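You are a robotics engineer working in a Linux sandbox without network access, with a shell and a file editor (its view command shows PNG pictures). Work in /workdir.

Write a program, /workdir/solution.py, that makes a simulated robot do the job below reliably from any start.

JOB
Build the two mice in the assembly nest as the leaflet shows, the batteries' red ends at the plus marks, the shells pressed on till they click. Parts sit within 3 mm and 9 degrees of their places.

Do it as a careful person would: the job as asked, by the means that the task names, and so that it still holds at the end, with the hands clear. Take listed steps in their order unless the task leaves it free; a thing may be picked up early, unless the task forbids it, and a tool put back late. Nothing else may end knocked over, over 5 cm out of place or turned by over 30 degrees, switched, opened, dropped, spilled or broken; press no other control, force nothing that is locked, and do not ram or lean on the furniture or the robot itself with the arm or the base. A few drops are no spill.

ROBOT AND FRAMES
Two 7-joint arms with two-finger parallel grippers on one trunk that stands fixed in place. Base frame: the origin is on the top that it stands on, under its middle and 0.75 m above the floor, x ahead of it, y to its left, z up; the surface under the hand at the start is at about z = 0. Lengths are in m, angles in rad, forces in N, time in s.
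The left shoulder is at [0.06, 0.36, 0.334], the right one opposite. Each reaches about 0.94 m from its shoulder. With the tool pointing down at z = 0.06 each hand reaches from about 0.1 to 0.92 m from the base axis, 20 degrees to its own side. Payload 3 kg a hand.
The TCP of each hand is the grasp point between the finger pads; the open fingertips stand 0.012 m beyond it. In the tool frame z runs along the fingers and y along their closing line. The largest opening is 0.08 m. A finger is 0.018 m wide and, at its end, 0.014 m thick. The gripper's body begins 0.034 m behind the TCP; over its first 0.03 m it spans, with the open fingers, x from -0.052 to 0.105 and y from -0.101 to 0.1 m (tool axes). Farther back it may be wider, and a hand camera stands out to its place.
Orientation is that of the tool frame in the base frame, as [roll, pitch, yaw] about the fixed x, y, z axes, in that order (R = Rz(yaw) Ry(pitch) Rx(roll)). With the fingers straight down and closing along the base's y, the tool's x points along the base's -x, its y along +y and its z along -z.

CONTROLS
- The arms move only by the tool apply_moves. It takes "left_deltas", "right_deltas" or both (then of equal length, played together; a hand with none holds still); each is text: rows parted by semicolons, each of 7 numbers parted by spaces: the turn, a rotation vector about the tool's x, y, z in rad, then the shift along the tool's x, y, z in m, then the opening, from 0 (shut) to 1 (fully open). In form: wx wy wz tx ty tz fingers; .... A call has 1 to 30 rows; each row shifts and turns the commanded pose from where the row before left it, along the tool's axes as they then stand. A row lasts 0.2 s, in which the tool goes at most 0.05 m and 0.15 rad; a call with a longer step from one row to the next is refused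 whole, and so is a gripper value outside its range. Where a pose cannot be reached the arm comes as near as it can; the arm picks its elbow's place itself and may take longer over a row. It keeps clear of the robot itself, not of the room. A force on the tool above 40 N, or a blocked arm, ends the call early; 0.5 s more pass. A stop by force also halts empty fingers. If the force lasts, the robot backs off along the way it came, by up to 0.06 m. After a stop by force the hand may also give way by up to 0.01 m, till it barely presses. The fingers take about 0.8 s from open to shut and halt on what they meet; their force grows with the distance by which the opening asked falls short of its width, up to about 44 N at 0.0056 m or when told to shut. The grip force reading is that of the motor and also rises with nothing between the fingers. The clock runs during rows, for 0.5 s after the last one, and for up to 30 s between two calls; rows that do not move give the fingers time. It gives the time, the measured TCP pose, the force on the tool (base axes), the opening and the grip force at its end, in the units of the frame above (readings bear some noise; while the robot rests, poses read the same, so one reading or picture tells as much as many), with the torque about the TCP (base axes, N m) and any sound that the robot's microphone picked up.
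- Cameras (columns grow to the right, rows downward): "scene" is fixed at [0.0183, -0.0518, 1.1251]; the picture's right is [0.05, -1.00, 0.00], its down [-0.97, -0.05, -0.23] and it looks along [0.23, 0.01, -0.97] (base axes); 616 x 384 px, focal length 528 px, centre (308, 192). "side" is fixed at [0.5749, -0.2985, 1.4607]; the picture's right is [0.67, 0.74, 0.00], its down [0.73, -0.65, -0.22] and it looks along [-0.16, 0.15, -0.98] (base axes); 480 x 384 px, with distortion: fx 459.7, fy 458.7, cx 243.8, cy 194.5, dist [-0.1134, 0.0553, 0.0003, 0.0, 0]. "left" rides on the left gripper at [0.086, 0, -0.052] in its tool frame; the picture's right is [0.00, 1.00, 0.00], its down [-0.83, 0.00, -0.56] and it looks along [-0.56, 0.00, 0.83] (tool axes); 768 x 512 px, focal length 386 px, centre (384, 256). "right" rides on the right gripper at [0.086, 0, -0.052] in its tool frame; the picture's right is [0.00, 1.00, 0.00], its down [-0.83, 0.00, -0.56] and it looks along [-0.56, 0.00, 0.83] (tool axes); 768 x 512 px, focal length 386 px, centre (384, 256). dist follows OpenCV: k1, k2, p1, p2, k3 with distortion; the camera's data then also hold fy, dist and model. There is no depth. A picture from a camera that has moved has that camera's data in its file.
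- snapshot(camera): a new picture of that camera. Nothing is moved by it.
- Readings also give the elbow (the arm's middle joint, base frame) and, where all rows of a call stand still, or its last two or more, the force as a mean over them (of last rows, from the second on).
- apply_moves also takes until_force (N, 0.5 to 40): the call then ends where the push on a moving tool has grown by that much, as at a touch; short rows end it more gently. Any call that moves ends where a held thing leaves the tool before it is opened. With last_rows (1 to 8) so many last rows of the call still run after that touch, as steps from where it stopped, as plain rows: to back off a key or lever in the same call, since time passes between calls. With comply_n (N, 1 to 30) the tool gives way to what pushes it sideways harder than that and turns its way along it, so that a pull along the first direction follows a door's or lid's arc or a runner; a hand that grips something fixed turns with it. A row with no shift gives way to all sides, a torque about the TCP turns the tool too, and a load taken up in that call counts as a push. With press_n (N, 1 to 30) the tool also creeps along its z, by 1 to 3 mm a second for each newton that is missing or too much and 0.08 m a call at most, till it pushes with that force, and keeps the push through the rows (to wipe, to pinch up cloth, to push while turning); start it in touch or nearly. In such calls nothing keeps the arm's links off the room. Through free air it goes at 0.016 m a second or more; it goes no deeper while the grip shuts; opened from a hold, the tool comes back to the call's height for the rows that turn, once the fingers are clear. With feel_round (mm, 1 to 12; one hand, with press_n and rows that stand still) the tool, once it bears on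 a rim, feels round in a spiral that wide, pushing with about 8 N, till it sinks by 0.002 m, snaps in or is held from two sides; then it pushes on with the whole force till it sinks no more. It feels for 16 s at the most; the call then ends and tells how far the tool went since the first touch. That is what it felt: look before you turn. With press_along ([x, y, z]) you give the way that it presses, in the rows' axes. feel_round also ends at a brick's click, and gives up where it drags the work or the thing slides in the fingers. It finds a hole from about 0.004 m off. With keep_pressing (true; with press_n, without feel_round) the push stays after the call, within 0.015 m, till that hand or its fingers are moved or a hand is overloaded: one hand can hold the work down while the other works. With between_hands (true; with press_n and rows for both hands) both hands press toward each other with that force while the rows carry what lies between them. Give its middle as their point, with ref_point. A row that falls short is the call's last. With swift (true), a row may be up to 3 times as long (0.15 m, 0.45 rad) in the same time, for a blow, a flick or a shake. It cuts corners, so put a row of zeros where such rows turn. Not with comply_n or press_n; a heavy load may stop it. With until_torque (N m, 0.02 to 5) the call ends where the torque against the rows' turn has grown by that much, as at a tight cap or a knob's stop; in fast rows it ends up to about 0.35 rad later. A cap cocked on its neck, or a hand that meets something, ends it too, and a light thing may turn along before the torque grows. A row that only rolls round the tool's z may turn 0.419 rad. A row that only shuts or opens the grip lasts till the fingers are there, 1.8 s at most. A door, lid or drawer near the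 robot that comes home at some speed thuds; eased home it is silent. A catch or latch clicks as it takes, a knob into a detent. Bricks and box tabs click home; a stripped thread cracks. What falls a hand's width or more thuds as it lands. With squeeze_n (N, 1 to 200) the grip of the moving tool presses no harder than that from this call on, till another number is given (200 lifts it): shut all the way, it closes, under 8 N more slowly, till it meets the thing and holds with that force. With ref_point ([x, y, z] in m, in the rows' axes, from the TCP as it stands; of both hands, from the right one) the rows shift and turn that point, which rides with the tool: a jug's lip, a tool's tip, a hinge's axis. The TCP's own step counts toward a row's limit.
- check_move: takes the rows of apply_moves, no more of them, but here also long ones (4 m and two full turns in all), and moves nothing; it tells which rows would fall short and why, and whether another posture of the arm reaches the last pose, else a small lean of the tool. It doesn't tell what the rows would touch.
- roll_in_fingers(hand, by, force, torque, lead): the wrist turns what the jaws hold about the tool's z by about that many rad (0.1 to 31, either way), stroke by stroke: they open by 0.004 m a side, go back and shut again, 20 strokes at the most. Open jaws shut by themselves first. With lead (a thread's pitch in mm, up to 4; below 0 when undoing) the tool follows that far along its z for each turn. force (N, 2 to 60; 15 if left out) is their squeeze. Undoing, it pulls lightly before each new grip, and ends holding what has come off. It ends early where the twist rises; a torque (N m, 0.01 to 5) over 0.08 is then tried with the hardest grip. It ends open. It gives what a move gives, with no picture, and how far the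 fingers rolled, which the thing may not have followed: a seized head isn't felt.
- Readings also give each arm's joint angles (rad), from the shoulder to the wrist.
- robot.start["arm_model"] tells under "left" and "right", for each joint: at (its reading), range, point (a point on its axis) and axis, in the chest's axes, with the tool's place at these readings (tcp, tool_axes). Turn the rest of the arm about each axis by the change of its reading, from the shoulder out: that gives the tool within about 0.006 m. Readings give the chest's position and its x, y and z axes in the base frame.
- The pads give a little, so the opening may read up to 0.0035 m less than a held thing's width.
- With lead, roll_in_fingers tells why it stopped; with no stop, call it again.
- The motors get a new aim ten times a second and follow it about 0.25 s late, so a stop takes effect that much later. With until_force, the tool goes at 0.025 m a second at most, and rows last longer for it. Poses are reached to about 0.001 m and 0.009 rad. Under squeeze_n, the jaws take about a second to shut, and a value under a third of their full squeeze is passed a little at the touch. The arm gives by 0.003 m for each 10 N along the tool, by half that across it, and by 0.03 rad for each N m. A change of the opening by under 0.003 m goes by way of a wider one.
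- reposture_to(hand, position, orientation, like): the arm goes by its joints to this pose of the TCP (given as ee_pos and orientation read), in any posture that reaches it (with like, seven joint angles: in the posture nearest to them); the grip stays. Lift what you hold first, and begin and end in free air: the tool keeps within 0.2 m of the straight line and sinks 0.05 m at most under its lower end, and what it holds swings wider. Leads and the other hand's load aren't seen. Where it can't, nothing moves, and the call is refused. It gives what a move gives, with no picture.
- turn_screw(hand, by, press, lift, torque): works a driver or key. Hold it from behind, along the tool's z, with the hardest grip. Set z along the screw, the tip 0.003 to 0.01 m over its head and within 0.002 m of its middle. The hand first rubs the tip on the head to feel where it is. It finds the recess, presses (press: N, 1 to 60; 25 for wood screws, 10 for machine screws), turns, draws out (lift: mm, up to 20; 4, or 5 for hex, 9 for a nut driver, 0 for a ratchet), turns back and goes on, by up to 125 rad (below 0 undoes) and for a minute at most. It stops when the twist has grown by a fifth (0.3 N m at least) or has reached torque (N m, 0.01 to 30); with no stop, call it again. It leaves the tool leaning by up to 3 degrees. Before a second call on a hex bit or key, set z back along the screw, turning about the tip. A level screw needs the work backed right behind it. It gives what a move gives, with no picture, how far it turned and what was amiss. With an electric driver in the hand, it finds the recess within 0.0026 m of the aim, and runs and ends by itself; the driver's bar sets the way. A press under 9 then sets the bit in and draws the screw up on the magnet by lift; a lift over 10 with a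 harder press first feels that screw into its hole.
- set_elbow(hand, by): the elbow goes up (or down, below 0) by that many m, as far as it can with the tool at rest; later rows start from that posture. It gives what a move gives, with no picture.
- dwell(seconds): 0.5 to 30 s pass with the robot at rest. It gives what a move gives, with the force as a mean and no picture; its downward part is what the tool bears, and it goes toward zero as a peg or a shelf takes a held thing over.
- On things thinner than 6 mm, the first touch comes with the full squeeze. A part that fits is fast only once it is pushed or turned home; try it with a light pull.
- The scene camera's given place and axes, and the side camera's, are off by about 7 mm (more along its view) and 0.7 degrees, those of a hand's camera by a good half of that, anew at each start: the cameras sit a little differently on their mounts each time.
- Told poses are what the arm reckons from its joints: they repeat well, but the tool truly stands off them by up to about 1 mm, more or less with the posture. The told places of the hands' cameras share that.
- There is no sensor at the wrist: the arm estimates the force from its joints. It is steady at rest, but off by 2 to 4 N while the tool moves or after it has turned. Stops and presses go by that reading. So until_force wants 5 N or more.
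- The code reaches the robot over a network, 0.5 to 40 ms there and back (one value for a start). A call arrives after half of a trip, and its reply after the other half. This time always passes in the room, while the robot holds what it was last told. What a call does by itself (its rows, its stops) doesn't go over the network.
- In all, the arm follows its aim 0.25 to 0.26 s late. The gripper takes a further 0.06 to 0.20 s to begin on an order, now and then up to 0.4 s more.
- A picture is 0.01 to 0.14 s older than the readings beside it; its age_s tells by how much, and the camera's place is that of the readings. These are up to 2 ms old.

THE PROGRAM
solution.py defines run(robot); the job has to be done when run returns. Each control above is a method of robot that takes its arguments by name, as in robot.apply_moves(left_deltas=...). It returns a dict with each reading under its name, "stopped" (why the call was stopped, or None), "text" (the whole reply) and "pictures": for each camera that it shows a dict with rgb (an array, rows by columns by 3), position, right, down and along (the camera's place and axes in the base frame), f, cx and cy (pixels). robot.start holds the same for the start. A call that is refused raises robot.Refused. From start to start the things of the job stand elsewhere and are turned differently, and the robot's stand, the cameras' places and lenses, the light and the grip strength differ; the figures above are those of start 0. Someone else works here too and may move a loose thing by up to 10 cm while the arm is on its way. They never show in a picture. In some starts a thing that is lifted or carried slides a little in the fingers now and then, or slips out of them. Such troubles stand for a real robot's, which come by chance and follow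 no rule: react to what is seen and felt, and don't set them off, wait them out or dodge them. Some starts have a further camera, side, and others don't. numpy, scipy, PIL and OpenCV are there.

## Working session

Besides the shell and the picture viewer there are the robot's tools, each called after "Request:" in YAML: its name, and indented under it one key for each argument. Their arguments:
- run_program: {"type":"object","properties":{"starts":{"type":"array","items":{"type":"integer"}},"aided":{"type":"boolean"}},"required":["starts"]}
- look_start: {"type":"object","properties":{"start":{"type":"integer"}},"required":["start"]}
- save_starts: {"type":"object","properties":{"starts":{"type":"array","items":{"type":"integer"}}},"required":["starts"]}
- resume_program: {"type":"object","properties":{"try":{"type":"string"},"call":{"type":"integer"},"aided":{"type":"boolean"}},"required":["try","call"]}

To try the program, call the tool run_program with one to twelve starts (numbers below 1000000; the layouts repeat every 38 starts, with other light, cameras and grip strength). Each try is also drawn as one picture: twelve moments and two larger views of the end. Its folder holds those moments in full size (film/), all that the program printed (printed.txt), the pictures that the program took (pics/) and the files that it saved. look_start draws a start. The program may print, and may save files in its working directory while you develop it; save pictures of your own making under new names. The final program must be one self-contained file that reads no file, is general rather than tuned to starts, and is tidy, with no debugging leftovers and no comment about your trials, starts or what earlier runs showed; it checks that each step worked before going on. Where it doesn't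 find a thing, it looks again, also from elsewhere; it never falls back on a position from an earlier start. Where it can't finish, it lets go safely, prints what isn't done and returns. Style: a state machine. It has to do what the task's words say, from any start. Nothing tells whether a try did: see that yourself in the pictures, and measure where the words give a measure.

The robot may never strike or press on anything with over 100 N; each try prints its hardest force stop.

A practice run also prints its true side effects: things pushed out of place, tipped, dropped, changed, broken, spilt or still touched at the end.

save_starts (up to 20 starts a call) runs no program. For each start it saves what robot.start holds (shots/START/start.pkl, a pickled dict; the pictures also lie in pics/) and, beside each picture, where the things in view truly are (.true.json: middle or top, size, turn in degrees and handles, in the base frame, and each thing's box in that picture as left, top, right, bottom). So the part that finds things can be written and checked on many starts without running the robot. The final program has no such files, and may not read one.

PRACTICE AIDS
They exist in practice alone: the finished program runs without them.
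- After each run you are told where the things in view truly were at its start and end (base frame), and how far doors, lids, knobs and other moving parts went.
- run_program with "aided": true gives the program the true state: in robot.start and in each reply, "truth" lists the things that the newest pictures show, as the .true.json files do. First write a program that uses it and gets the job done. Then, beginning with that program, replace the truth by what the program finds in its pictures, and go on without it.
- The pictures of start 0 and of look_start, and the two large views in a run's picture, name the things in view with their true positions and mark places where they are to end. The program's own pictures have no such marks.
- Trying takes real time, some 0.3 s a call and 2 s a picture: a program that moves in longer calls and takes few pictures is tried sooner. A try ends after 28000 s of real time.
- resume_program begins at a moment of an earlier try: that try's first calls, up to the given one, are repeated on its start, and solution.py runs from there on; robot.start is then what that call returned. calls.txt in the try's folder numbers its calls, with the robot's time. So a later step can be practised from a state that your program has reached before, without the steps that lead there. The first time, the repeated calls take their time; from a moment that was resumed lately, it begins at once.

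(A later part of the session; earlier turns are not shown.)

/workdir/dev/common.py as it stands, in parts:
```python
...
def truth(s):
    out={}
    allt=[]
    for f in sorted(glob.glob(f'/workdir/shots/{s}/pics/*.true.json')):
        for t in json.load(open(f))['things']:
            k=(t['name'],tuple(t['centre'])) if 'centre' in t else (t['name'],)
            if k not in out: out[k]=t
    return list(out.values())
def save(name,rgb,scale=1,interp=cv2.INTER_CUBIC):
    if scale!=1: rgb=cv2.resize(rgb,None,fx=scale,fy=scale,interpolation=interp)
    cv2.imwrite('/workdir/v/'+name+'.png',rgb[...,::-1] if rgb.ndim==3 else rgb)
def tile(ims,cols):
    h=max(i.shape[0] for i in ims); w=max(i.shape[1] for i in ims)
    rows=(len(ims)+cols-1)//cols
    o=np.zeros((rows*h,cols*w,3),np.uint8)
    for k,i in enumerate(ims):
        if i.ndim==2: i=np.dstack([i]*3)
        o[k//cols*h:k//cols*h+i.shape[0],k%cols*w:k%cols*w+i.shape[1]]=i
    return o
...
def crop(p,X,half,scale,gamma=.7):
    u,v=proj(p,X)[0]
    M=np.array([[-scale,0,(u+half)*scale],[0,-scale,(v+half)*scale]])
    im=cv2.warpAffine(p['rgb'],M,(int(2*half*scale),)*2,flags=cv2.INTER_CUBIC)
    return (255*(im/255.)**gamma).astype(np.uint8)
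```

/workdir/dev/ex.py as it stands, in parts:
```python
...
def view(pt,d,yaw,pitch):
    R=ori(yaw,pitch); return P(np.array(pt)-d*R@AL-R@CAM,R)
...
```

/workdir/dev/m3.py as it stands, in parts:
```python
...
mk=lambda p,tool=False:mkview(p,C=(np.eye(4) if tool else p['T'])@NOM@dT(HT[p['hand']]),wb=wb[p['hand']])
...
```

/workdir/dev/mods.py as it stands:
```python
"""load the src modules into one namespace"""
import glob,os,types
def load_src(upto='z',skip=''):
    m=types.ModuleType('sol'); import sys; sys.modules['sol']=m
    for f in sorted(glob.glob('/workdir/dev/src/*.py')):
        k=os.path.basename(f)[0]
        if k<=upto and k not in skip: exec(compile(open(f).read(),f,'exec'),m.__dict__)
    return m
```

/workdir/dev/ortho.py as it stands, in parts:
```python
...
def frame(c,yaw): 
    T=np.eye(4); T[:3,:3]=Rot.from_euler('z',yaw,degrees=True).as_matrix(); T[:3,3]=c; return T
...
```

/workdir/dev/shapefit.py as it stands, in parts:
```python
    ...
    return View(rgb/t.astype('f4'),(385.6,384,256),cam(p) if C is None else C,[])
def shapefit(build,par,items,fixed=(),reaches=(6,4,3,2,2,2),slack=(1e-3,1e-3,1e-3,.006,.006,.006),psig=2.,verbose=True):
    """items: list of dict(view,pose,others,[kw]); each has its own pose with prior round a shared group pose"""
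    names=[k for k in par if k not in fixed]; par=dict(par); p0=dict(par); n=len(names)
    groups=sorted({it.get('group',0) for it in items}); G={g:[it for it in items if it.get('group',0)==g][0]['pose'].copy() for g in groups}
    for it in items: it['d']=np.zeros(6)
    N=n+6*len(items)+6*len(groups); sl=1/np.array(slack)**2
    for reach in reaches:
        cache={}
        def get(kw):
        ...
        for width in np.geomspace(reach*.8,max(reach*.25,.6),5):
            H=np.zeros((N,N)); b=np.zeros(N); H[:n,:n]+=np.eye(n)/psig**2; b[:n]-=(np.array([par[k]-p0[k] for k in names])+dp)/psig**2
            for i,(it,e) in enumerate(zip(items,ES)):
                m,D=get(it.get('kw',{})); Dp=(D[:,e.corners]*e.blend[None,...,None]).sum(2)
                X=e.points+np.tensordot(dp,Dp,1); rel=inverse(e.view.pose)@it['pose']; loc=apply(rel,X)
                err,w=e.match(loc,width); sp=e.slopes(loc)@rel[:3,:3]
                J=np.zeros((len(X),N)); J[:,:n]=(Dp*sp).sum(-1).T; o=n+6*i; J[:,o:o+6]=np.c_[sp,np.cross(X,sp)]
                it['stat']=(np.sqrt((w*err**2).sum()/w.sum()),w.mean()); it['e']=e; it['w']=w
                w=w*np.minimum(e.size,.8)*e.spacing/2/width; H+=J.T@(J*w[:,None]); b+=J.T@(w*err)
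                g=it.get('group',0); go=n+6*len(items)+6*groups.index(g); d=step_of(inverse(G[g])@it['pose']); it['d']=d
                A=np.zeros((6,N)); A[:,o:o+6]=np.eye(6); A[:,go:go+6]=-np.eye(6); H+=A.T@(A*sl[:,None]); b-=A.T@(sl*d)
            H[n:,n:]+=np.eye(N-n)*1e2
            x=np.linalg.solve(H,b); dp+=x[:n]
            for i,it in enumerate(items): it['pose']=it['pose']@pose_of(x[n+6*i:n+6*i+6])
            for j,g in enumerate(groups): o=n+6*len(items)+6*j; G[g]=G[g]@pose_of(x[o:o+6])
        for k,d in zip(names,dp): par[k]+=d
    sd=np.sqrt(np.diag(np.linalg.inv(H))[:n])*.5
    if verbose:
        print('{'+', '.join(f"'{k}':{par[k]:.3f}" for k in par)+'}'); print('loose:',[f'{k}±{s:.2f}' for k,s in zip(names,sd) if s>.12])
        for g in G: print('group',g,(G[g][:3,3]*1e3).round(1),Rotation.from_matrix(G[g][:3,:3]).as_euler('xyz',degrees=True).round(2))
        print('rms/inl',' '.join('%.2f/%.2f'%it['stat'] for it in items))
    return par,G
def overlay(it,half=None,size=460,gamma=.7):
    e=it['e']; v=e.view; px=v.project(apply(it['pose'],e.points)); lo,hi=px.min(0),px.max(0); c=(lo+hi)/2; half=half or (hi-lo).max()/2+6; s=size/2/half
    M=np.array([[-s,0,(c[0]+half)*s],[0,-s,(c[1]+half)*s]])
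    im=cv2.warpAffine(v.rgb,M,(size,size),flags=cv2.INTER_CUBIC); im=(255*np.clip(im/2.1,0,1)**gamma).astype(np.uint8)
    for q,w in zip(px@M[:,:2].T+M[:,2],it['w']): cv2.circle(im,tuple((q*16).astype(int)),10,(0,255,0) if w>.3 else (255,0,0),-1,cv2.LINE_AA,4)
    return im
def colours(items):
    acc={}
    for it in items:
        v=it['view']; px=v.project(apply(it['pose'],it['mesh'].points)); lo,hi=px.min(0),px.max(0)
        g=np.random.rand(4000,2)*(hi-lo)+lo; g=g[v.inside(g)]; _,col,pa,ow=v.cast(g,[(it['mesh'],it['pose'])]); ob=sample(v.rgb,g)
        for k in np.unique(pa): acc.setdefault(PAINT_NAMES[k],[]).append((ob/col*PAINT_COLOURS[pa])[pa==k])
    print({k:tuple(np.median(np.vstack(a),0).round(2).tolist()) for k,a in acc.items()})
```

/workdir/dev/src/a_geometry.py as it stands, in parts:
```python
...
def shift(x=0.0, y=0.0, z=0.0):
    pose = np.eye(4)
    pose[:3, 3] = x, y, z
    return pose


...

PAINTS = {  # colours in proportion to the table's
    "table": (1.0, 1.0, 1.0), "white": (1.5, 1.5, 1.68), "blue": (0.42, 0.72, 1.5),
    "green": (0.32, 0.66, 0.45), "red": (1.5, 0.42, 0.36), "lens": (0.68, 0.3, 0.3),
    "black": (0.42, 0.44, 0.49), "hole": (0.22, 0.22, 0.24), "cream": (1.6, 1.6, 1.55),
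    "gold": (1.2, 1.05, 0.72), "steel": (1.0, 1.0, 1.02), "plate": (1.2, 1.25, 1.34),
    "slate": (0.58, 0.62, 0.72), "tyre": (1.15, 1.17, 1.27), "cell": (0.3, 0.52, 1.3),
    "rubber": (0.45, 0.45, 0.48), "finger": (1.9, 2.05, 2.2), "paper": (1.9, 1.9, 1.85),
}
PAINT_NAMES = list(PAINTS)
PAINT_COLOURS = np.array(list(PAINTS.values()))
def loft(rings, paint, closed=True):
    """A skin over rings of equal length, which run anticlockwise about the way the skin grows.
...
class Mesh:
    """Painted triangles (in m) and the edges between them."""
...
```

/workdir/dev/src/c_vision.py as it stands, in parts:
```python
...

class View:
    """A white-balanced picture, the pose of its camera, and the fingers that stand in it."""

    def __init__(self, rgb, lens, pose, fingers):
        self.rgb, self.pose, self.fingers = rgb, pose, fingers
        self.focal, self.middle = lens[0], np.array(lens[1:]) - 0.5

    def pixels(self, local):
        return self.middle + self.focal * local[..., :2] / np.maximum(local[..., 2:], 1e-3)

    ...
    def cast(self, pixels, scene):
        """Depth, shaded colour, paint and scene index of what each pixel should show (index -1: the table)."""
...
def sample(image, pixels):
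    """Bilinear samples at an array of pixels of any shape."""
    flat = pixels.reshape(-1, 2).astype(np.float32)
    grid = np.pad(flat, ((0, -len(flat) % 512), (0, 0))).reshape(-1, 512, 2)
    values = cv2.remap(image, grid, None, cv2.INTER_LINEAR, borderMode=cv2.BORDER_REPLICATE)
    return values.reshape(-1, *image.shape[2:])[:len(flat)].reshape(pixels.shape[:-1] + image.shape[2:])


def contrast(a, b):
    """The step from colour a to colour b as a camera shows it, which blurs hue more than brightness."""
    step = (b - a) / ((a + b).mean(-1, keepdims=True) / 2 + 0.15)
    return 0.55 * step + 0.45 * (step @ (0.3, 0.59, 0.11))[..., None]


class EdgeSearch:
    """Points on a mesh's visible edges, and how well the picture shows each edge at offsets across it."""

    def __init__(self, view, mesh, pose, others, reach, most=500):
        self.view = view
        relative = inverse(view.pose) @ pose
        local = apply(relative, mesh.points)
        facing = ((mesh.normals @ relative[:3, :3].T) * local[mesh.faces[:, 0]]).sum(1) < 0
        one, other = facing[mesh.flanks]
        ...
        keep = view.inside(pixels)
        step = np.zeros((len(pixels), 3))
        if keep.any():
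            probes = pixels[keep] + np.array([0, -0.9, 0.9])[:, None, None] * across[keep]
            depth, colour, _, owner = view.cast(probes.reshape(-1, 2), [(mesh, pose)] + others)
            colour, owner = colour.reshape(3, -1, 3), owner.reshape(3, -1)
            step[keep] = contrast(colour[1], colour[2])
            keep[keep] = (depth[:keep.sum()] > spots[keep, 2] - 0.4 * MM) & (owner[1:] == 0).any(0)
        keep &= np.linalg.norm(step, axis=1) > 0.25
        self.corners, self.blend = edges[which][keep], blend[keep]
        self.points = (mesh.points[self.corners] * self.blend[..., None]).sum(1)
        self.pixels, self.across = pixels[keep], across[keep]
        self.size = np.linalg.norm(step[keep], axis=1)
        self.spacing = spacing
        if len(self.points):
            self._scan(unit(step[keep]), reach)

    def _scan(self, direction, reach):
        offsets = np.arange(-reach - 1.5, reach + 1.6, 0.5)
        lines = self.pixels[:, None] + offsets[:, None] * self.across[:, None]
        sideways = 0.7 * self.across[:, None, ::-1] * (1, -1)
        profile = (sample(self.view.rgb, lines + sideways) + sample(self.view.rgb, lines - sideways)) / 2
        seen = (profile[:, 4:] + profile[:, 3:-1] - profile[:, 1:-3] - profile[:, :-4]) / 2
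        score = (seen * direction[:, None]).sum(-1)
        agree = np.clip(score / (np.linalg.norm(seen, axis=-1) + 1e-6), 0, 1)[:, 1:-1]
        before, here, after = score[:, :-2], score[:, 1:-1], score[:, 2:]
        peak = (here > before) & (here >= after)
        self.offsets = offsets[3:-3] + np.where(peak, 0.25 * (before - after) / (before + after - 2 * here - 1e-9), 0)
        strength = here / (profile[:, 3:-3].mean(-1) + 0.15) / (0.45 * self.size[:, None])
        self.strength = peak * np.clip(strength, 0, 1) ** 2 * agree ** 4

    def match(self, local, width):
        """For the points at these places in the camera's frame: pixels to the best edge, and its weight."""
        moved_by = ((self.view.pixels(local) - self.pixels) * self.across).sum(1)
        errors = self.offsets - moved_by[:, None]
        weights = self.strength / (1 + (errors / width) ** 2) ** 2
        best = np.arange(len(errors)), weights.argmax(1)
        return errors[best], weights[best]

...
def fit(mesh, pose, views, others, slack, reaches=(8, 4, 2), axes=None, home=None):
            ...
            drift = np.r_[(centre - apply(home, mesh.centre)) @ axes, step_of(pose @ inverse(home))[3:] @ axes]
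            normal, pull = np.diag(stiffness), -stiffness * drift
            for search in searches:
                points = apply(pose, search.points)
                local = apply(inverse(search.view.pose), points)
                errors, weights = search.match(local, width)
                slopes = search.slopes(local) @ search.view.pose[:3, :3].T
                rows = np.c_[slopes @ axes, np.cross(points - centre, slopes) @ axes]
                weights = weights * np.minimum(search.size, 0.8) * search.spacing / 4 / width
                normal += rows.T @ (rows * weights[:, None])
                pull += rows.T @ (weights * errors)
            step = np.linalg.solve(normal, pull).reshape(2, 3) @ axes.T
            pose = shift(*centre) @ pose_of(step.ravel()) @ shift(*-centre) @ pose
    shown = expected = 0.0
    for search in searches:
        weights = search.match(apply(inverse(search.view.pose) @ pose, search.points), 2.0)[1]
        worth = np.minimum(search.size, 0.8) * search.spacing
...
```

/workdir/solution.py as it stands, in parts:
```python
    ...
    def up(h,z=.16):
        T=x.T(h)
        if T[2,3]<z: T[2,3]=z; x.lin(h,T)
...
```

View /workdir/v/a.png

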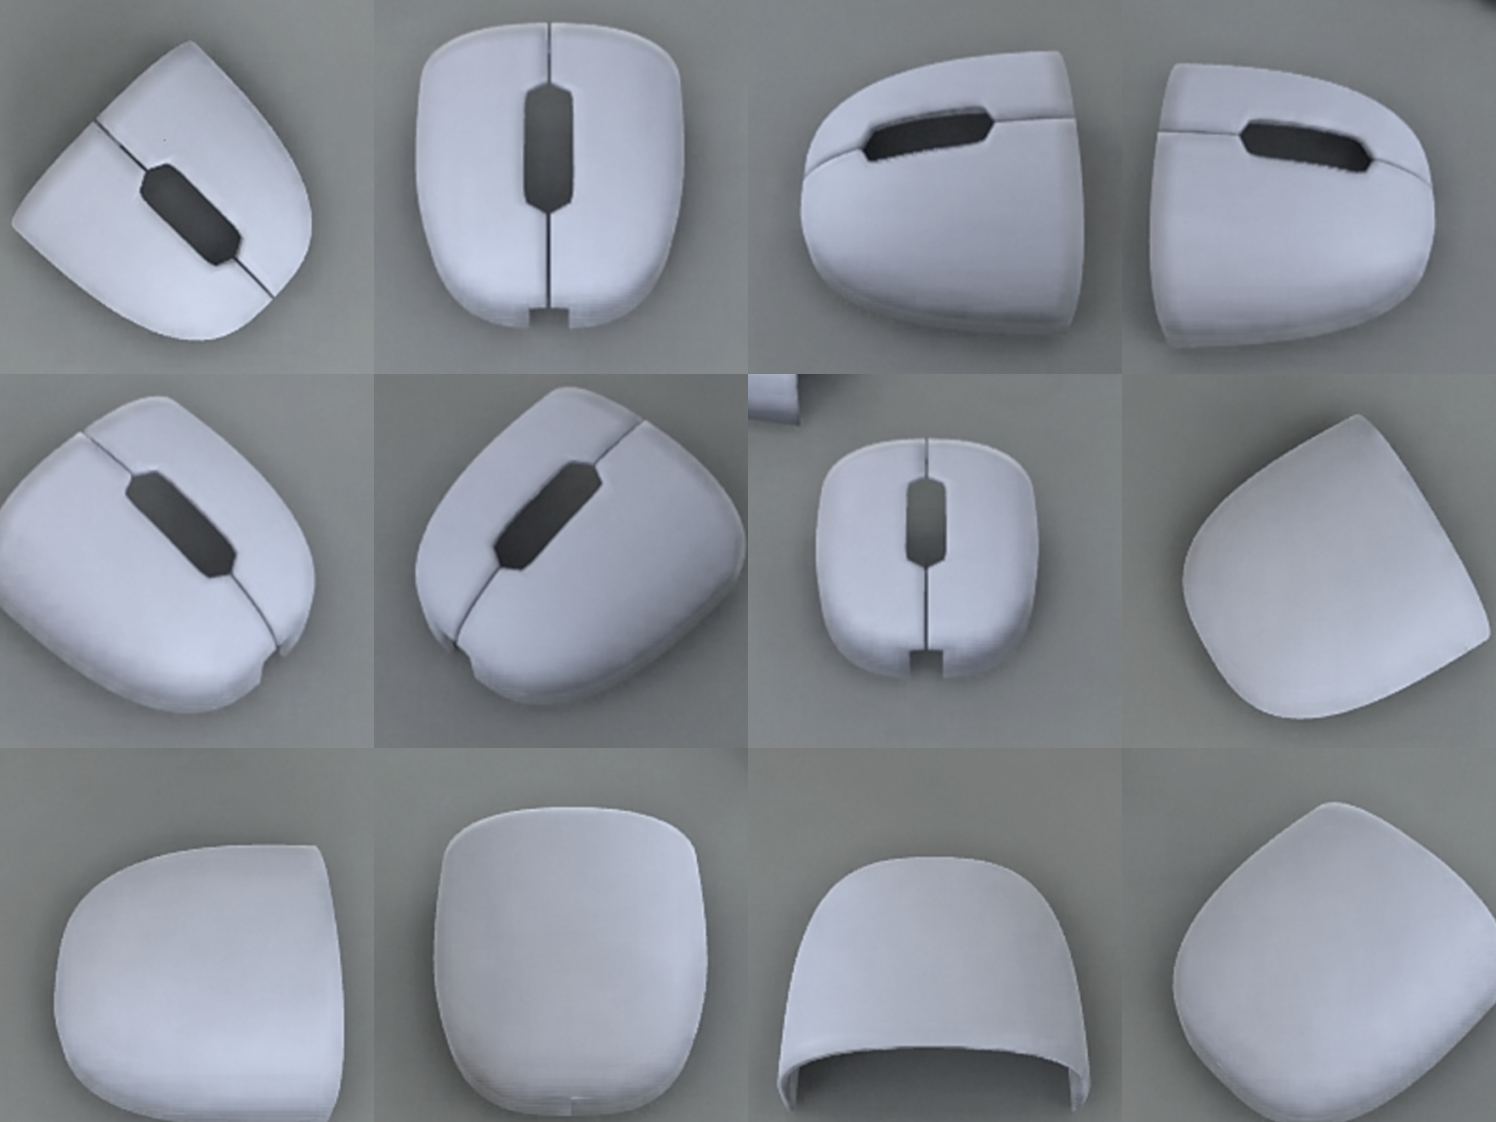

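```bash
cd /workdir/dev; python - <<'E'
s=open('shapefit.py').read()
s=s.replace("psig=2.,verbose=True):","psig=2.,verbose=True,flat=None):")
s=s.replace("            H[n:,n:]+=np.eye(N-n)*1e2\n","""            H[n:,n:]+=np.eye(N-n)*1e2
            if flat is not None:
                for j,g in enumerate(groups):
                    o=n+6*len(items)+6*j; up=G[g][2,:3]
                    for k,(v,sg) in enumerate(((G[g][2,3]-flat,5e-5),(up[1],5e-4),(-up[0],5e-4))): H[o+2+k,o+2+k]+=1/sg**2; b[o+2+k]-=v/sg**2
""")
open('shapefit.py','w').write(s)
E
cat > m4.py <<'E'
from m3 import *
def dome2(p,front,paint):
    p=NS(**p); sg=1 if front else -1; a=p.a; cut=p.cutf if front else p.cutb
    def hw(x): return p.b*(1-p.k1/30*x/a-p.k2/30*(x/a)**2)
    def top(x,y):
        s=(np.abs(x/a)**3+np.abs(y/hw(x))**3)**(1/3)
        return (p.h0-p.sk+p.h1*x/a+p.h2*(x/a)**2+p.h3*(x/a)**3)*np.maximum(1-s**(p.m/4),0)**(4/p.k)+p.sk
    c=np.array([1,1,.993,.972,.935,.88,.8,.69,.55,.38,.2,0]); c=np.r_[c,-c[-2::-1]]
    def section(x,inset=0):
        y=sg*c*hw(x)*(1-abs(x/a)**3)**(1/3); z=top(x,y); z[[0,-1]]=0; z[[1,-2]]=p.sk
        return np.c_[np.full(len(c),x),y*(1-inset/28),z*(1-inset/30)]
    xs=cut+(sg*a-cut)*np.array([0,.15,.3,.43,.55,.66,.75,.83,.89,.935,.968,.988,.998,.99999])
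    s=loft([section(x,p.t) for x in xs[8::-2]]+[section(x) for x in xs],['hole']*4+[paint]*14,closed=False)
    if front:
        f=np.array([1,0,-1.]); row=lambda x,y:np.c_[np.full(3,x),f*y,top(x,f*y)+.15]
        s+=loft([row(x,y) for x,y in ((p.s0,p.sy0),(p.s1,p.sy),((2*p.s1+p.s2)/3,p.sy),((p.s1+2*p.s2)/3,p.sy),(p.s2,p.sy),(p.s3,p.sy0))],'hole',closed=False)
    return s
PD2=dict(a=53.2,b=28.7,cutf=2,cutb=1.5,k1=1.2,k2=0,h0=30.3,sk=4,h1=-5,h2=-3,h3=0,m=12,k=12,t=1.5,s0=14,s1=16.5,s2=37,s3=39.5,sy=4.4,sy0=1)
if __name__=='__main__':
    ims=[]
    it=[dict(view=mk(p),pose=frame([.365,-.253,0],76)@shift(-.0275),kw=dict(front=True,paint='blue'),group='b') for p in T('bshell')]+[dict(view=mk(p),pose=frame([.334,.269,0],226)@shift(-.0275),kw=dict(front=True,paint='white'),group='w') for p in T('wshell')]
    it+=[dict(view=mk(p),pose=frame([.372,.398,0],-60)@shift(.026),kw=dict(front=False,paint='white'),group='c') for p in T('wcover')]
    par,G=shapefit(dome2,PD2,it,fixed=('a','t'),reaches=(14,12,8,6,4,3,2,2),slack=(2e-4,)*3+(.001,)*3,flat=0,psig=3); colours(it); ims+=[overlay(it[i]) for i in (1,2,4,5,7,8,9,11,13,15,16,17)]
    save('a',tile(ims,4),.8,cv2.INTER_AREA)
E
python m4.py
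```

```text
{'a':53.200, 'b':28.684, 'cutf':1.555, 'cutb':0.528, 'k1':1.238, 'k2':-0.086, 'h0':30.428, 'sk':6.288, 'h1':-2.279, 'h2':-4.762, 'h3':-0.257, 'm':9.150, 'k':11.165, 't':1.500, 's0':16.031, 's1':18.120, 's2':38.206, 's3':40.319, 'sy':4.468, 'sy0':0.704}
loose: ['sk±0.37', 'h1±0.16', 'h2±0.14', 'h3±0.23', 'm±0.14', 'k±0.30']
group b [ 357.8 -279.5    0. ] [ 0.01  0.01 74.46]
group c [385.2 374.8  -0. ] [ -0.     0.   -59.91]
group w [352.7 288.8   0. ] [   0.     -0.01 -134.09]
rms/inl 0.30/0.23 0.34/0.17 0.36/0.15 0.34/0.17 0.36/0.16 0.18/0.80 0.17/0.81 0.18/0.75 0.17/0.77 0.19/0.77 0.21/0.73 0.15/0.82 0.10/0.91 0.16/0.84 0.12/0.90 0.21/0.62 0.11/0.92 0.15/0.74 0.14/0.87
{'table': (0.81, 0.82, 0.83), 'blue': (0.55, 0.78, 1.33), 'hole': (0.35, 0.37, 0.41), 'white': (1.57, 1.58, 1.75)}
```

View /workdir/v/a.png

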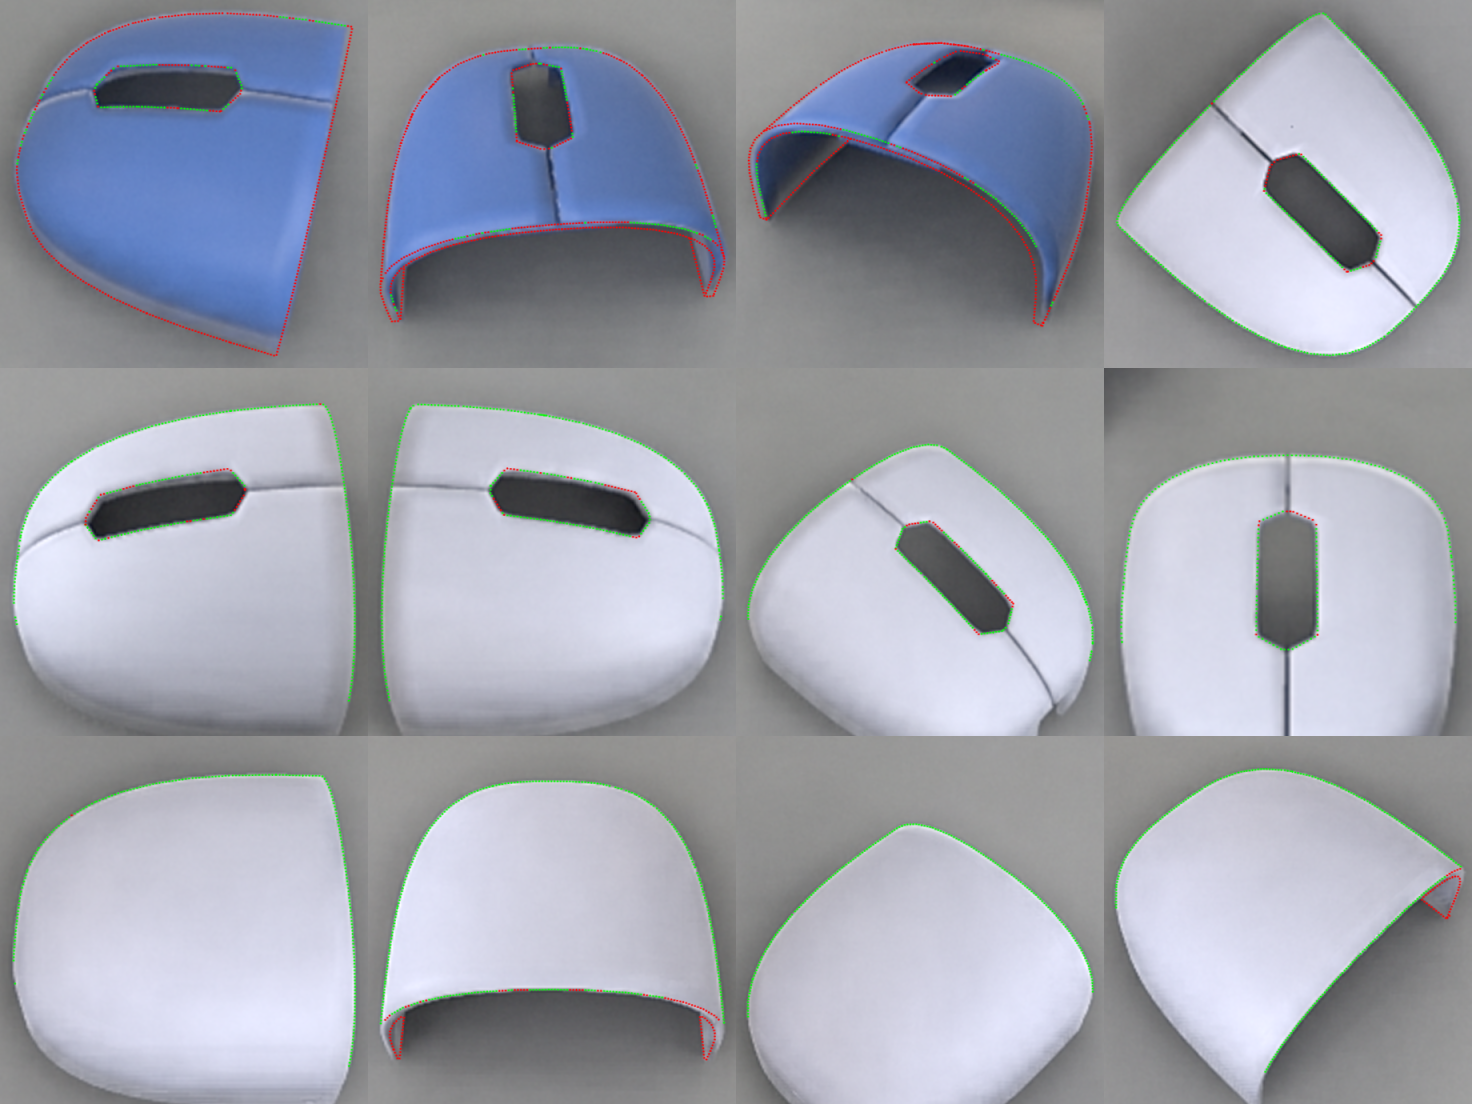

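```bash
cd /workdir/dev; cat > /tmp/a.py <<'E'
import sys; sys.path.insert(0,'/workdir/dev')
from m4 import *
P={'a':53.200, 'b':28.684, 'cutf':1.555, 'cutb':0.528, 'k1':1.238, 'k2':-0.086, 'h0':30.428, 'sk':6.288, 'h1':-2.279, 'h2':-4.762, 'h3':-0.257, 'm':9.150, 'k':11.165, 't':1.500, 's0':16.031, 's1':18.120, 's2':38.206, 's3':40.319, 'sy':4.468, 'sy0':0.704}
m=Mesh(dome2(P,True,'blue')); pose=frame([.3578,-.2795,0],74.46)
for p in T('bshell')[:3]:
    v=mk(p); r=fit(m,pose,[v],[],(3e-4,)*3+(.002,)*3,reaches=(3,2))
    e=EdgeSearch(v,m,r.pose,[],3)
    off=np.arange(-6,6.1,1.)
    _,_,pa,ow=v.cast(e.pixels+1.5*e.across,[(m,r.pose)]); _,_,pa2,ow2=v.cast(e.pixels-1.5*e.across,[(m,r.pose)])
    k=((ow==0)!=(ow2==0))&(e.points[:,2]>.008); sg=np.where(ow==0,1,-1)
    pr=sample(v.rgb,e.pixels[k,None]+off[:,None]*(e.across*sg[:,None])[k,None])
    Y=pr@(.3,.59,.11); print(k.sum()); print('Y',Y.mean(0).round(2)); print('B-R',(pr[...,2]-pr[...,0]).mean(0).round(2)); print('dY',np.abs(np.diff(Y,axis=1)).mean(0).round(3))
ims=[crop(p,[.365,-.253,.015],100,2.2) for p in T('bshell')][:3]+[crop(p,[.151,-.046,.008],130,1.7) for p in T('bbase')][:3]
save('a',tile(ims,3))
E
python /tmp/a.py
```

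```text
322
Y [0.71 0.7  0.68 0.67 0.68 0.72 0.71 0.71 0.72 0.71 0.7  0.71 0.71]
B-R [0.02 0.02 0.02 0.04 0.08 0.17 0.3  0.45 0.58 0.67 0.72 0.74 0.75]
dY [0.016 0.015 0.015 0.026 0.052 0.039 0.062 0.041 0.022 0.016 0.01  0.009]
234
Y [0.77 0.75 0.74 0.73 0.74 0.8  0.82 0.8  0.78 0.77 0.76 0.76 0.76]
B-R [0.01 0.01 0.01 0.03 0.09 0.22 0.38 0.53 0.63 0.68 0.71 0.72 0.73]
dY [0.011 0.01  0.011 0.014 0.06  0.057 0.074 0.037 0.022 0.016 0.011 0.01 ]
340
Y [0.69 0.68 0.67 0.66 0.67 0.71 0.74 0.75 0.76 0.77 0.78 0.77 0.76]
B-R [0.02 0.02 0.02 0.04 0.1  0.22 0.36 0.49 0.59 0.67 0.72 0.74 0.75]
dY [0.01  0.008 0.009 0.015 0.05  0.055 0.078 0.06  0.056 0.042 0.021 0.018]
```

View /workdir/v/a.png

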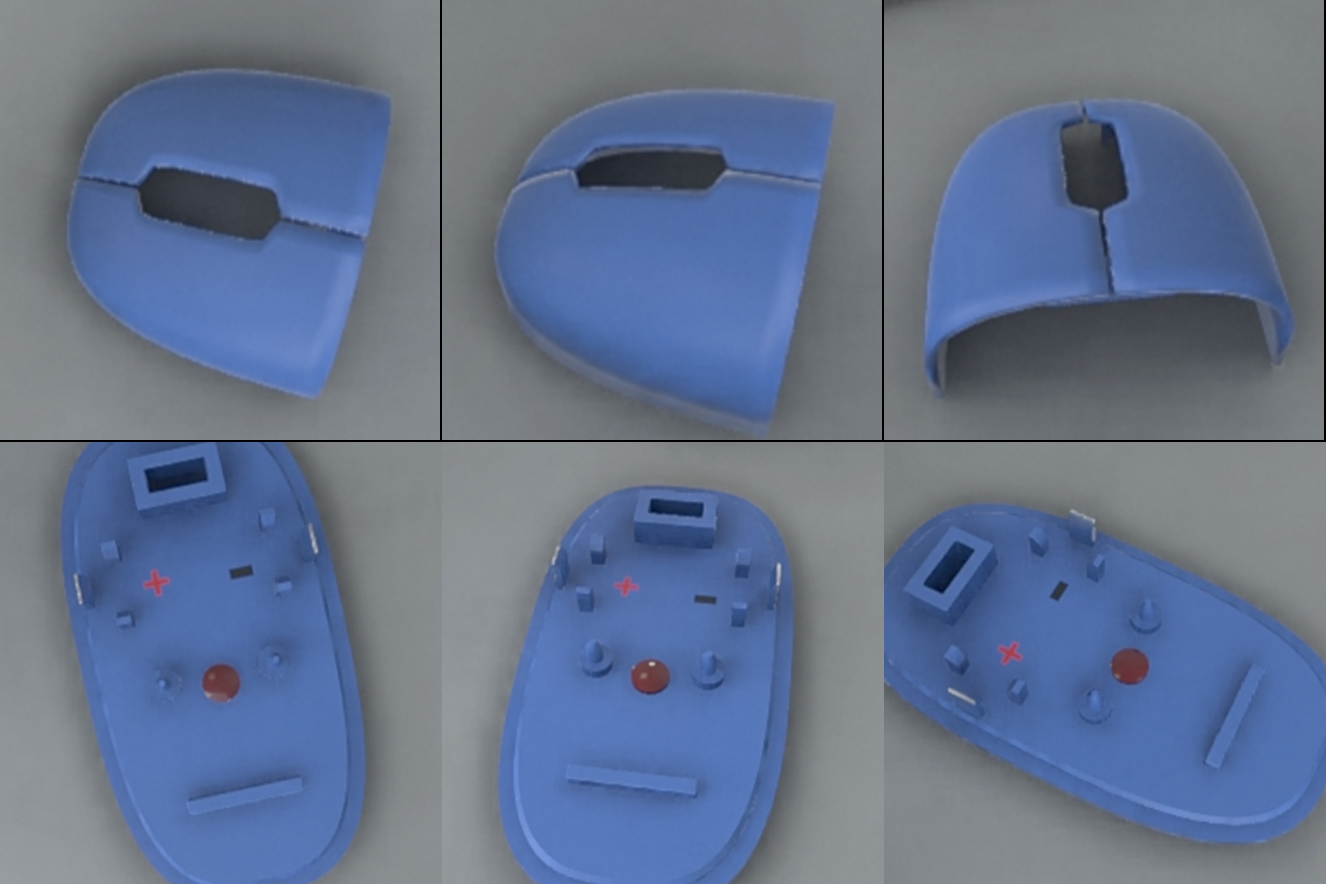

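```bash
cd /workdir/dev; python - <<'E'
s=open('src/c_vision.py').read()
old=s[s.index("def contrast(a, b):"):s.index("class EdgeSearch:")]
new='''def contrast(a, b):
    """The step in brightness and hue from colour a to colour b, in proportion to their brightness."""
    return (b - a) @ TONES.T / ((a + b) @ TONES[:1].T / 2 + 0.2)


'''
s=s.replace(old,new)
s=s.replace('''class View:
''','''TONES = np.array([(0.3, 0.59, 0.11), (-0.18, -0.35, 0.53), (0.45, -0.38, -0.07)], np.float32)  # brightness, two hues


class View:
''',1)
old=s[s.index("    def _scan(self, direction, reach):"):s.index("    def match(self")]
new='''    def _scan(self, direction, reach):
        """Cameras blur hue more than brightness, so steps in hue are taken over a longer stretch."""
        offsets = np.arange(-reach - 3, reach + 3.1, 0.5)
        lines = self.pixels[:, None] + offsets[:, None] * self.across[:, None]
        sideways = 0.7 * self.across[:, None, ::-1] * (1, -1)
        profile = (sample(self.view.rgb, lines + sideways) + sample(self.view.rgb, lines - sideways)) / 2 @ TONES.T
        at = lambda k: profile[:, 5 + k:len(offsets) - 5 + k]
        seen = (at(5) + at(3) - at(-3) - at(-5)) * 0.55
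        seen[..., 0] = (at(2) + at(1) - at(-1) - at(-2))[..., 0] * 0.6
        score = (seen * direction[:, None]).sum(-1)
        agree = np.clip(score / (np.linalg.norm(seen, axis=-1) + 1e-6), 0, 1)[:, 1:-1]
        before, here, after = score[:, :-2], score[:, 1:-1], score[:, 2:]
        peak = (here > before) & (here >= after)
        self.offsets = offsets[6:-6] + np.where(peak, 0.25 * (before - after) / (before + after - 2 * here - 1e-9), 0)
        strength = here / (at(0)[:, 1:-1, 0] + 0.2) / (0.45 * self.size[:, None])
        self.strength = peak * np.clip(strength, 0, 1) ** 2 * agree ** 3

'''
s=s.replace(old,new).replace("keep &= np.linalg.norm(step, axis=1) > 0.25","keep &= np.linalg.norm(step, axis=1) > 0.16")
s=s.replace("np.minimum(search.size, 0.8)","np.minimum(search.size, 0.5)")
open('src/c_vision.py','w').write(s)
s=open('src/a_geometry.py').read()
old=s[s.index("PAINTS = {"):s.index("PAINT_NAMES")]
new='''PAINTS = {  # colours in proportion to the table's
    "table": (1.0, 1.0, 1.0), "white": (1.55, 1.56, 1.72), "blue": (0.58, 0.92, 1.62),
    "green": (0.32, 0.66, 0.45), "red": (1.6, 0.5, 0.44), "lens": (0.68, 0.3, 0.3),
    "black": (0.42, 0.44, 0.49), "hole": (0.3, 0.31, 0.35), "cream": (1.6, 1.6, 1.55),
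    "gold": (1.2, 1.05, 0.72), "steel": (1.0, 1.0, 1.02), "plate": (1.2, 1.25, 1.34),
    "slate": (0.58, 0.62, 0.72), "tyre": (1.15, 1.17, 1.27), "cell": (0.41, 0.68, 1.44),
    "rubber": (0.7, 0.72, 0.78), "finger": (2.2, 2.3, 2.5), "paper": (1.9, 1.9, 1.85),
}
'''
open('src/a_geometry.py','w').write(s.replace(old,new))
s=open('shapefit.py').read().replace("np.minimum(e.size,.8)","np.minimum(e.size,.5)*1.5"); open('shapefit.py','w').write(s)
E
cat > m5.py <<'E'
from m4 import *
K=dict(slack=(2e-4,)*3+(.001,)*3,flat=0)
ims=[]
it=[dict(view=mk(p),pose=frame([.3578,-.2795,0],74.46),kw=dict(front=True,paint='blue'),group='b') for p in T('bshell')]+[dict(view=mk(p),pose=frame([.3527,.2888,0],-134.1),kw=dict(front=True,paint='white'),group='w') for p in T('wshell')]
it+=[dict(view=mk(p),pose=frame([.3852,.3748,0],-59.9),kw=dict(front=False,paint='white'),group='c') for p in T('wcover')]
P={'a':53.200, 'b':28.684, 'cutf':1.555, 'cutb':0.528, 'k1':1.238, 'k2':0, 'h0':30.428, 'sk':6.288, 'h1':-2.279, 'h2':-4.762, 'h3':0, 'm':9.150, 'k':11.165, 't':1.500, 's0':16.031, 's1':18.120, 's2':38.206, 's3':40.319, 'sy':4.468, 'sy0':0.704}
shapefit(dome2,P,it,fixed=('a','t','k2','h3'),reaches=(4,3,2,2),**K); ims+=[overlay(it[i]) for i in (1,2)]
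it=[dict(view=mk(p),pose=frame([.3706,.159,0],0),kw=dict(paint='white'),group='w') for p in T('wbase')]
t=[t for t in truth(0) if t['name']=='blue mouse base'][0]
it+=[dict(view=mk(p),pose=frame([*t['centre'][:2],0],t['yaw']+90),kw=dict(paint='blue'),group='b') for p in T('bbase')]
print(t)
shapefit(base,{**PB,'ef':6.67,'eb':6.67},it,fixed=('i1','ef','eb','k2'),reaches=(8,6,4,3,2,2),**K); colours(it); ims+=[overlay(it[i]) for i in (0,5,10,11)]
it=[dict(view=mk(p),pose=frame([.4938,.3243,0],102)) for p in T('pcb')]
shapefit(pcb,PP,it,**K); colours(it); ims+=[overlay(it[i]) for i in (2,)]
it=[dict(view=mk(p),pose=frame([.364,-.06,0],0)) for p in T('nest')]
shapefit(nest,PN,it,fixed=('ox',),**K); colours(it); ims+=[overlay(it[i]) for i in (1,)]
it=[dict(view=mk(p),pose=frame([.185,.135,0],7)) for p in T('wheel')]
shapefit(wheel,PW,it,**K); colours(it); ims+=[overlay(it[2],half=60),overlay(it[1])]
it=[dict(view=mk(p),pose=frame([.257,.092,0],-21)) for p in T('rx')[1:]]
shapefit(rx,PR,it,**K); colours(it); ims+=[overlay(it[i]) for i in (2,)]
it=[dict(view=mk(p),pose=frame([.457,-.506,.0052],72)) for p in T('bat')]
shapefit(bat,PT,it,slack=K['slack']); colours(it); ims+=[overlay(it[i]) for i in (1,)]
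it=[dict(view=mk(p,1),pose=np.eye(4),kw=dict(w=p['width']*1e3)) for p in T('fingers')]
shapefit(finger,PF,it,fixed=('ox','oy'),slack=(1e-4,)*3+(1e-3,)*3); colours(it)
save('a',tile(ims,4),.8,cv2.INTER_AREA)
E
python m5.py; python -c "
from common import *
for t in truth(0): print({k:v for k,v in t.items() if k not in ('box',)})"
```

```text
{'a':53.200, 'b':28.563, 'cutf':1.731, 'cutb':0.465, 'k1':1.451, 'k2':0.000, 'h0':30.401, 'sk':6.955, 'h1':-2.340, 'h2':-4.884, 'h3':0.000, 'm':9.160, 'k':10.852, 't':1.500, 's0':16.081, 's1':18.233, 's2':38.281, 's3':40.373, 'sy':4.470, 'sy0':0.751}
loose: ['sk±0.29', 'h2±0.14', 'm±0.14', 'k±0.26']
group b [ 358.4 -279.5   -0.1] [ 0.01  0.01 75.47]
group c [385.3 374.8  -0. ] [ -0.     0.   -59.89]
group w [352.8 288.9   0.1] [   0.     -0.01 -134.09]
rms/inl 0.26/0.54 0.32/0.36 0.30/0.31 0.25/0.41 0.31/0.27 0.27/0.63 0.22/0.72 0.20/0.75 0.20/0.76 0.25/0.68 0.24/0.66 0.20/0.77 0.11/0.89 0.17/0.82 0.12/0.89 0.20/0.64 0.11/0.91 0.16/0.74 0.17/0.83
{'name': 'blue mouse base', 'centre': [0.151, -0.046, 0.008], 'size': [0.057, 0.106, 0.016], 'yaw': 172.0, 'tilt': 0, 'foot_top_z': [0.0, 0.017]}
{'a':53.144, 'b':28.674, 'ef':6.670, 'eb':6.670, 'k1':1.179, 'k2':0.000, 'i0':1.493, 'z1':5.688, 'i1':0.100, 'z2':6.011, 'i2':3.041, 'z3':5.513, 'i3':2.911, 'floor':8.119, 'sx':-34.991, 'sl':10.895, 'sw':18.408, 'sz':14.970, 'hl':5.147, 'hw':12.640, 'rx':31.384, 'rl':2.928, 'rw':23.825, 'rz':10.293, 'lx':7.994, 'lr':3.962, 'lz':9.161, 'px':-15.544, 'py':-8.939, 'pl':5.174, 'pw':1.096, 'mx':-13.992, 'my':9.066, 'ml':2.119, 'mw':4.772, 'qx':5.998, 'qy':11.490, 'qr':3.483, 'qz':10.508, 'qr2':1.579, 'qz2':13.936, 'qr3':0.598, 'qz3':16.037, 'bx':-15.974, 'cy':23.840, 'cl':6.069, 'cz':16.236, 'gx':7.095, 'gy':16.479, 'gl':2.927, 'gw':2.956, 'gz':12.355,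 'gd':0.840, 'gz2':14.373}
loose: ['z3±0.99', 'qz2±0.17']
group b [151.2 -45.7   0. ] [  0.01   0.01 -97.98]
group w [371.5 158.9  -0. ] [ 0.01 -0.01 -0.13]
rms/inl 0.14/0.76 0.15/0.76 0.13/0.78 0.19/0.63 0.18/0.68 0.19/0.63 0.19/0.69 0.21/0.54 0.23/0.60 0.21/0.57 0.16/0.68 0.21/0.53 0.20/0.58 0.20/0.58
{'table': (0.94, 0.94, 0.95), 'white': (1.36, 1.36, 1.53), 'red': (1.25, 0.54, 0.74), 'lens': (0.65, 0.33, 0.36), 'hole': (0.36, 0.39, 0.59), 'steel': (1.28, 1.3, 1.48), 'blue': (0.5, 0.75, 1.35)}
{'l':40.642, 'w':35.601, 't':1.357, 'cx':-12.013, 'cl':10.772, 'cw':9.903, 'cz':4.195, 'sx':12.890, 'sy':14.447, 'sl':12.497, 'sw':5.558, 'sz':7.595, 'bx':15.220, 'bl':1.612, 'bw':2.908, 'bz':8.768, 'hx':-13.176, 'hy':10.851, 'hr':1.913, 'gx':-5.737, 'gd':3.991, 'gy':12.610, 'gl':1.644, 'gw':3.303, 'gz':2.216, 'fx':7.954, 'fy':5.592, 'fl':10.017, 'fw':3.326, 'fz':13.033, 'l1':3.232, 'fz1':15.007, 'l2':1.482, 'fz2':17.054}
loose: []
group 0 [494.1 323.1   0. ] [ -0.03  -0.01 101.6 ]
rms/inl 0.26/0.54 0.29/0.48 0.24/0.54 0.25/0.55 0.24/0.54 0.25/0.49 0.26/0.45 0.26/0.52 0.25/0.55
{'table': (0.94, 0.94, 0.94), 'green': (0.32, 0.64, 0.45), 'black': (0.36, 0.38, 0.41), 'cream': (1.43, 1.43, 1.39), 'gold': (1.06, 0.99, 0.72)}
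{'ox':0.000, 'l':159.715, 'w':229.386, 'y':55.047, 'pl':91.703, 'pw':31.631, 'pz':19.402, 'fx':45.798, 'fy':25.043, 'bx':-45.379, 'by':26.607, 'r':3.763, 'z1':24.779, 'r2':1.913, 'z2':27.665}
loose: []
group 0 [364.8 -60.    0. ] [ 0.02  0.   -0.03]
rms/inl 0.28/0.57 0.23/0.68 0.19/0.76 0.19/0.71 0.20/0.70 0.18/0.78 0.20/0.71 0.28/0.61 0.27/0.50 0.24/0.64 0.18/0.74 0.22/0.69 0.19/0.73 0.20/0.68 0.23/0.71
{'table': (0.96, 0.96, 0.96), 'black': (0.43, 0.46, 0.53), 'cream': (1.53, 1.53, 1.51), 'plate': (1.12, 1.16, 1.23)}
{'r':10.717, 'r2':8.986, 'w':3.419, 'w2':2.269, 'ar':1.625, 'al':8.567, 'z':25.875, 'ox':-0.125, 'oy':-0.008, 'hl':80.010, 'hw':169.961, 'hz':11.678, 'fy':5.317, 'fl':9.931, 'fw':3.548, 'fz':24.018, 'l1':3.581, 'l2':1.546, 'fz2':28.017}
loose: ['fz±0.18', 'l1±0.13']
group 0 [185.3 134.9   0. ] [ 0.01 -0.03  6.47]
rms/inl 0.22/0.29 0.24/0.20 0.19/0.48 0.16/0.57 0.19/0.32 0.17/0.56 0.16/0.56 0.16/0.64
{'table': (0.95, 0.96, 0.95), 'hole': (0.29, 0.32, 0.37), 'cream': (0.98, 0.99, 0.99), 'slate': (0.56, 0.61, 0.7), 'tyre': (1.03, 1.07, 1.19)}
{'w':7.512, 'l':15.569, 'c':0.742, 'pw':4.291, 'pl':11.764, 'z0':11.399, 'z1':18.163}
loose: ['pw±0.12']
group 0 [257.3  92.5   0. ] [ -0.     0.   -21.26]
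rms/inl 0.27/0.60 0.20/0.66 0.26/0.44 0.15/0.74 0.22/0.63 0.23/0.56 0.18/0.63
{'table': (0.68, 0.68, 0.68), 'black': (0.4, 0.41, 0.45), 'steel': (0.86, 0.88, 0.89)}
{'r':4.799, 'l':21.428, 'm':9.395, 'e':21.133}
loose: ['l±0.58', 'm±0.58', 'e±0.58']
group 0 [ 456.6 -506.     5.6] [ 0.14 -0.44 72.11]
rms/inl 0.13/0.76 0.17/0.60 0.14/0.67 0.16/0.61
{'table': (0.82, 0.81, 0.85), 'red': (1.61, 0.52, 0.44), 'steel': (1.16, 1.18, 1.21), 'cell': (0.41, 0.69, 1.44)}
{'ox':0.000, 'oy':0.000, 'x0':8.714, 'z0':-5.741, 'x1':8.606, 'z1':8.496, 'x2':7.405, 'z2':10.382, 'x3':5.012, 'z3':11.701, 'y0':-0.101, 'y1':9.258, 'y2':14.141, 'sx1':10.246, 'sa1':17.131, 'sb1':24.928, 'sz1':-22.637, 'sx0':8.276, 'sa0':8.066, 'sb0':15.628}
loose: ['z0±0.45', 'z1±0.45', 'z2±0.45', 'x3±0.12', 'z3±0.45', 'sz1±0.45']
group 0 [0.4 0.1 0.2] [ 0.08 -0.19  0.21]
rms/inl 0.23/0.48 0.21/0.49 0.19/0.56 0.25/0.53 0.27/0.30 0.21/0.55 0.18/0.62 0.19/0.58 0.23/0.51 0.27/0.30
{'table': (0.95, 0.95, 0.95), 'rubber': (0.78, 0.8, 0.87), 'finger': (2.51, 2.63, 2.84)}
{'name': 'white mouse base', 'centre': [0.372, 0.159, 0.008], 'size': [0.057, 0.106, 0.016], 'yaw': -90.0, 'tilt': 0, 'foot_top_z': [0.0, 0.017]}
{'name': 'circuit board', 'centre': [0.494, 0.323, 0.009], 'size': [0.036, 0.041, 0.017], 'yaw': 12.0, 'tilt': 0, 'foot_top_z': [0.0, 0.017]}
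{'name': 'scroll wheel', 'centre': [0.185, 0.135, 0.026], 'size': [0.017, 0.021, 0.021], 'yaw': -83.0, 'tilt': 9, 'foot_top_z': [0.014, 0.038]}
{'name': 'red-tipped battery', 'centre': [0.59, 0.208, 0.005], 'size': [0.044, 0.01, 0.01], 'yaw': 135.0, 'tilt': 0, 'foot_top_z': [0.0, 0.01]}
{'name': 'small receiver', 'centre': [0.257, 0.092, 0.009], 'size': [0.016, 0.008, 0.018], 'yaw': 69.0, 'tilt': 0, 'foot_top_z': [0.0, 0.019]}
{'name': 'blue mouse base', 'centre': [0.151, -0.046, 0.008], 'size': [0.057, 0.106, 0.016], 'yaw': 172.0, 'tilt': 0, 'foot_top_z': [0.0, 0.017]}
{'name': 'circuit board', 'centre': [0.352, -0.063, 0.017], 'size': [0.036, 0.041, 0.017], 'yaw': 95.0, 'tilt': 0, 'foot_top_z': [0.008, 0.025]}
{'name': 'scroll wheel', 'centre': [0.202, -0.278, 0.026], 'size': [0.017, 0.021, 0.021], 'yaw': -93.0, 'tilt': 9, 'foot_top_z': [0.014, 0.038]}
{'name': 'red-tipped battery', 'centre': [0.457, -0.506, 0.005], 'size': [0.044, 0.01, 0.01], 'yaw': -18.0, 'tilt': 0, 'foot_top_z': [0.0, 0.01]}
{'name': 'small receiver', 'centre': [0.235, -0.154, 0.009], 'size': [0.016, 0.008, 0.018], 'yaw': -171.0, 'tilt': 0, 'foot_top_z': [0.0, 0.019]}
{'name': 'white button shell', 'centre': [0.334, 0.269, 0.015], 'size': [0.057, 0.051, 0.03], 'yaw': 136.0, 'tilt': 0, 'foot_top_z': [0.0, 0.03]}
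{'name': 'white battery cover', 'centre': [0.372, 0.398, 0.015], 'size': [0.057, 0.054, 0.031], 'yaw': -150.0, 'tilt': 0, 'foot_top_z': [0.0, 0.031]}
{'name': 'blue button shell', 'centre': [0.365, -0.253, 0.015], 'size': [0.057, 0.051, 0.03], 'yaw': -14.0, 'tilt': 0, 'foot_top_z': [0.0, 0.03]}
{'name': 'blue battery cover', 'centre': [0.214, -0.473, 0.015], 'size': [0.057, 0.054, 0.031], 'yaw': 1.0, 'tilt': 0, 'foot_top_z': [0.0, 0.031]}
{'name': 'leaflet', 'centre': [0.613, -0.057, 0.133], 'size': [0.42, 0.193, 0.265], 'yaw': -92.0, 'tilt': 0, 'foot_top_z': [0.0, 0.265]}
{'name': 'guide bridge', 'centre': [0.465, 0.54, 0.006], 'size': [0.19, 0.032, 0.012], 'yaw': -87.0, 'tilt': 0, 'foot_top_z': [0.0, 0.012]}
```

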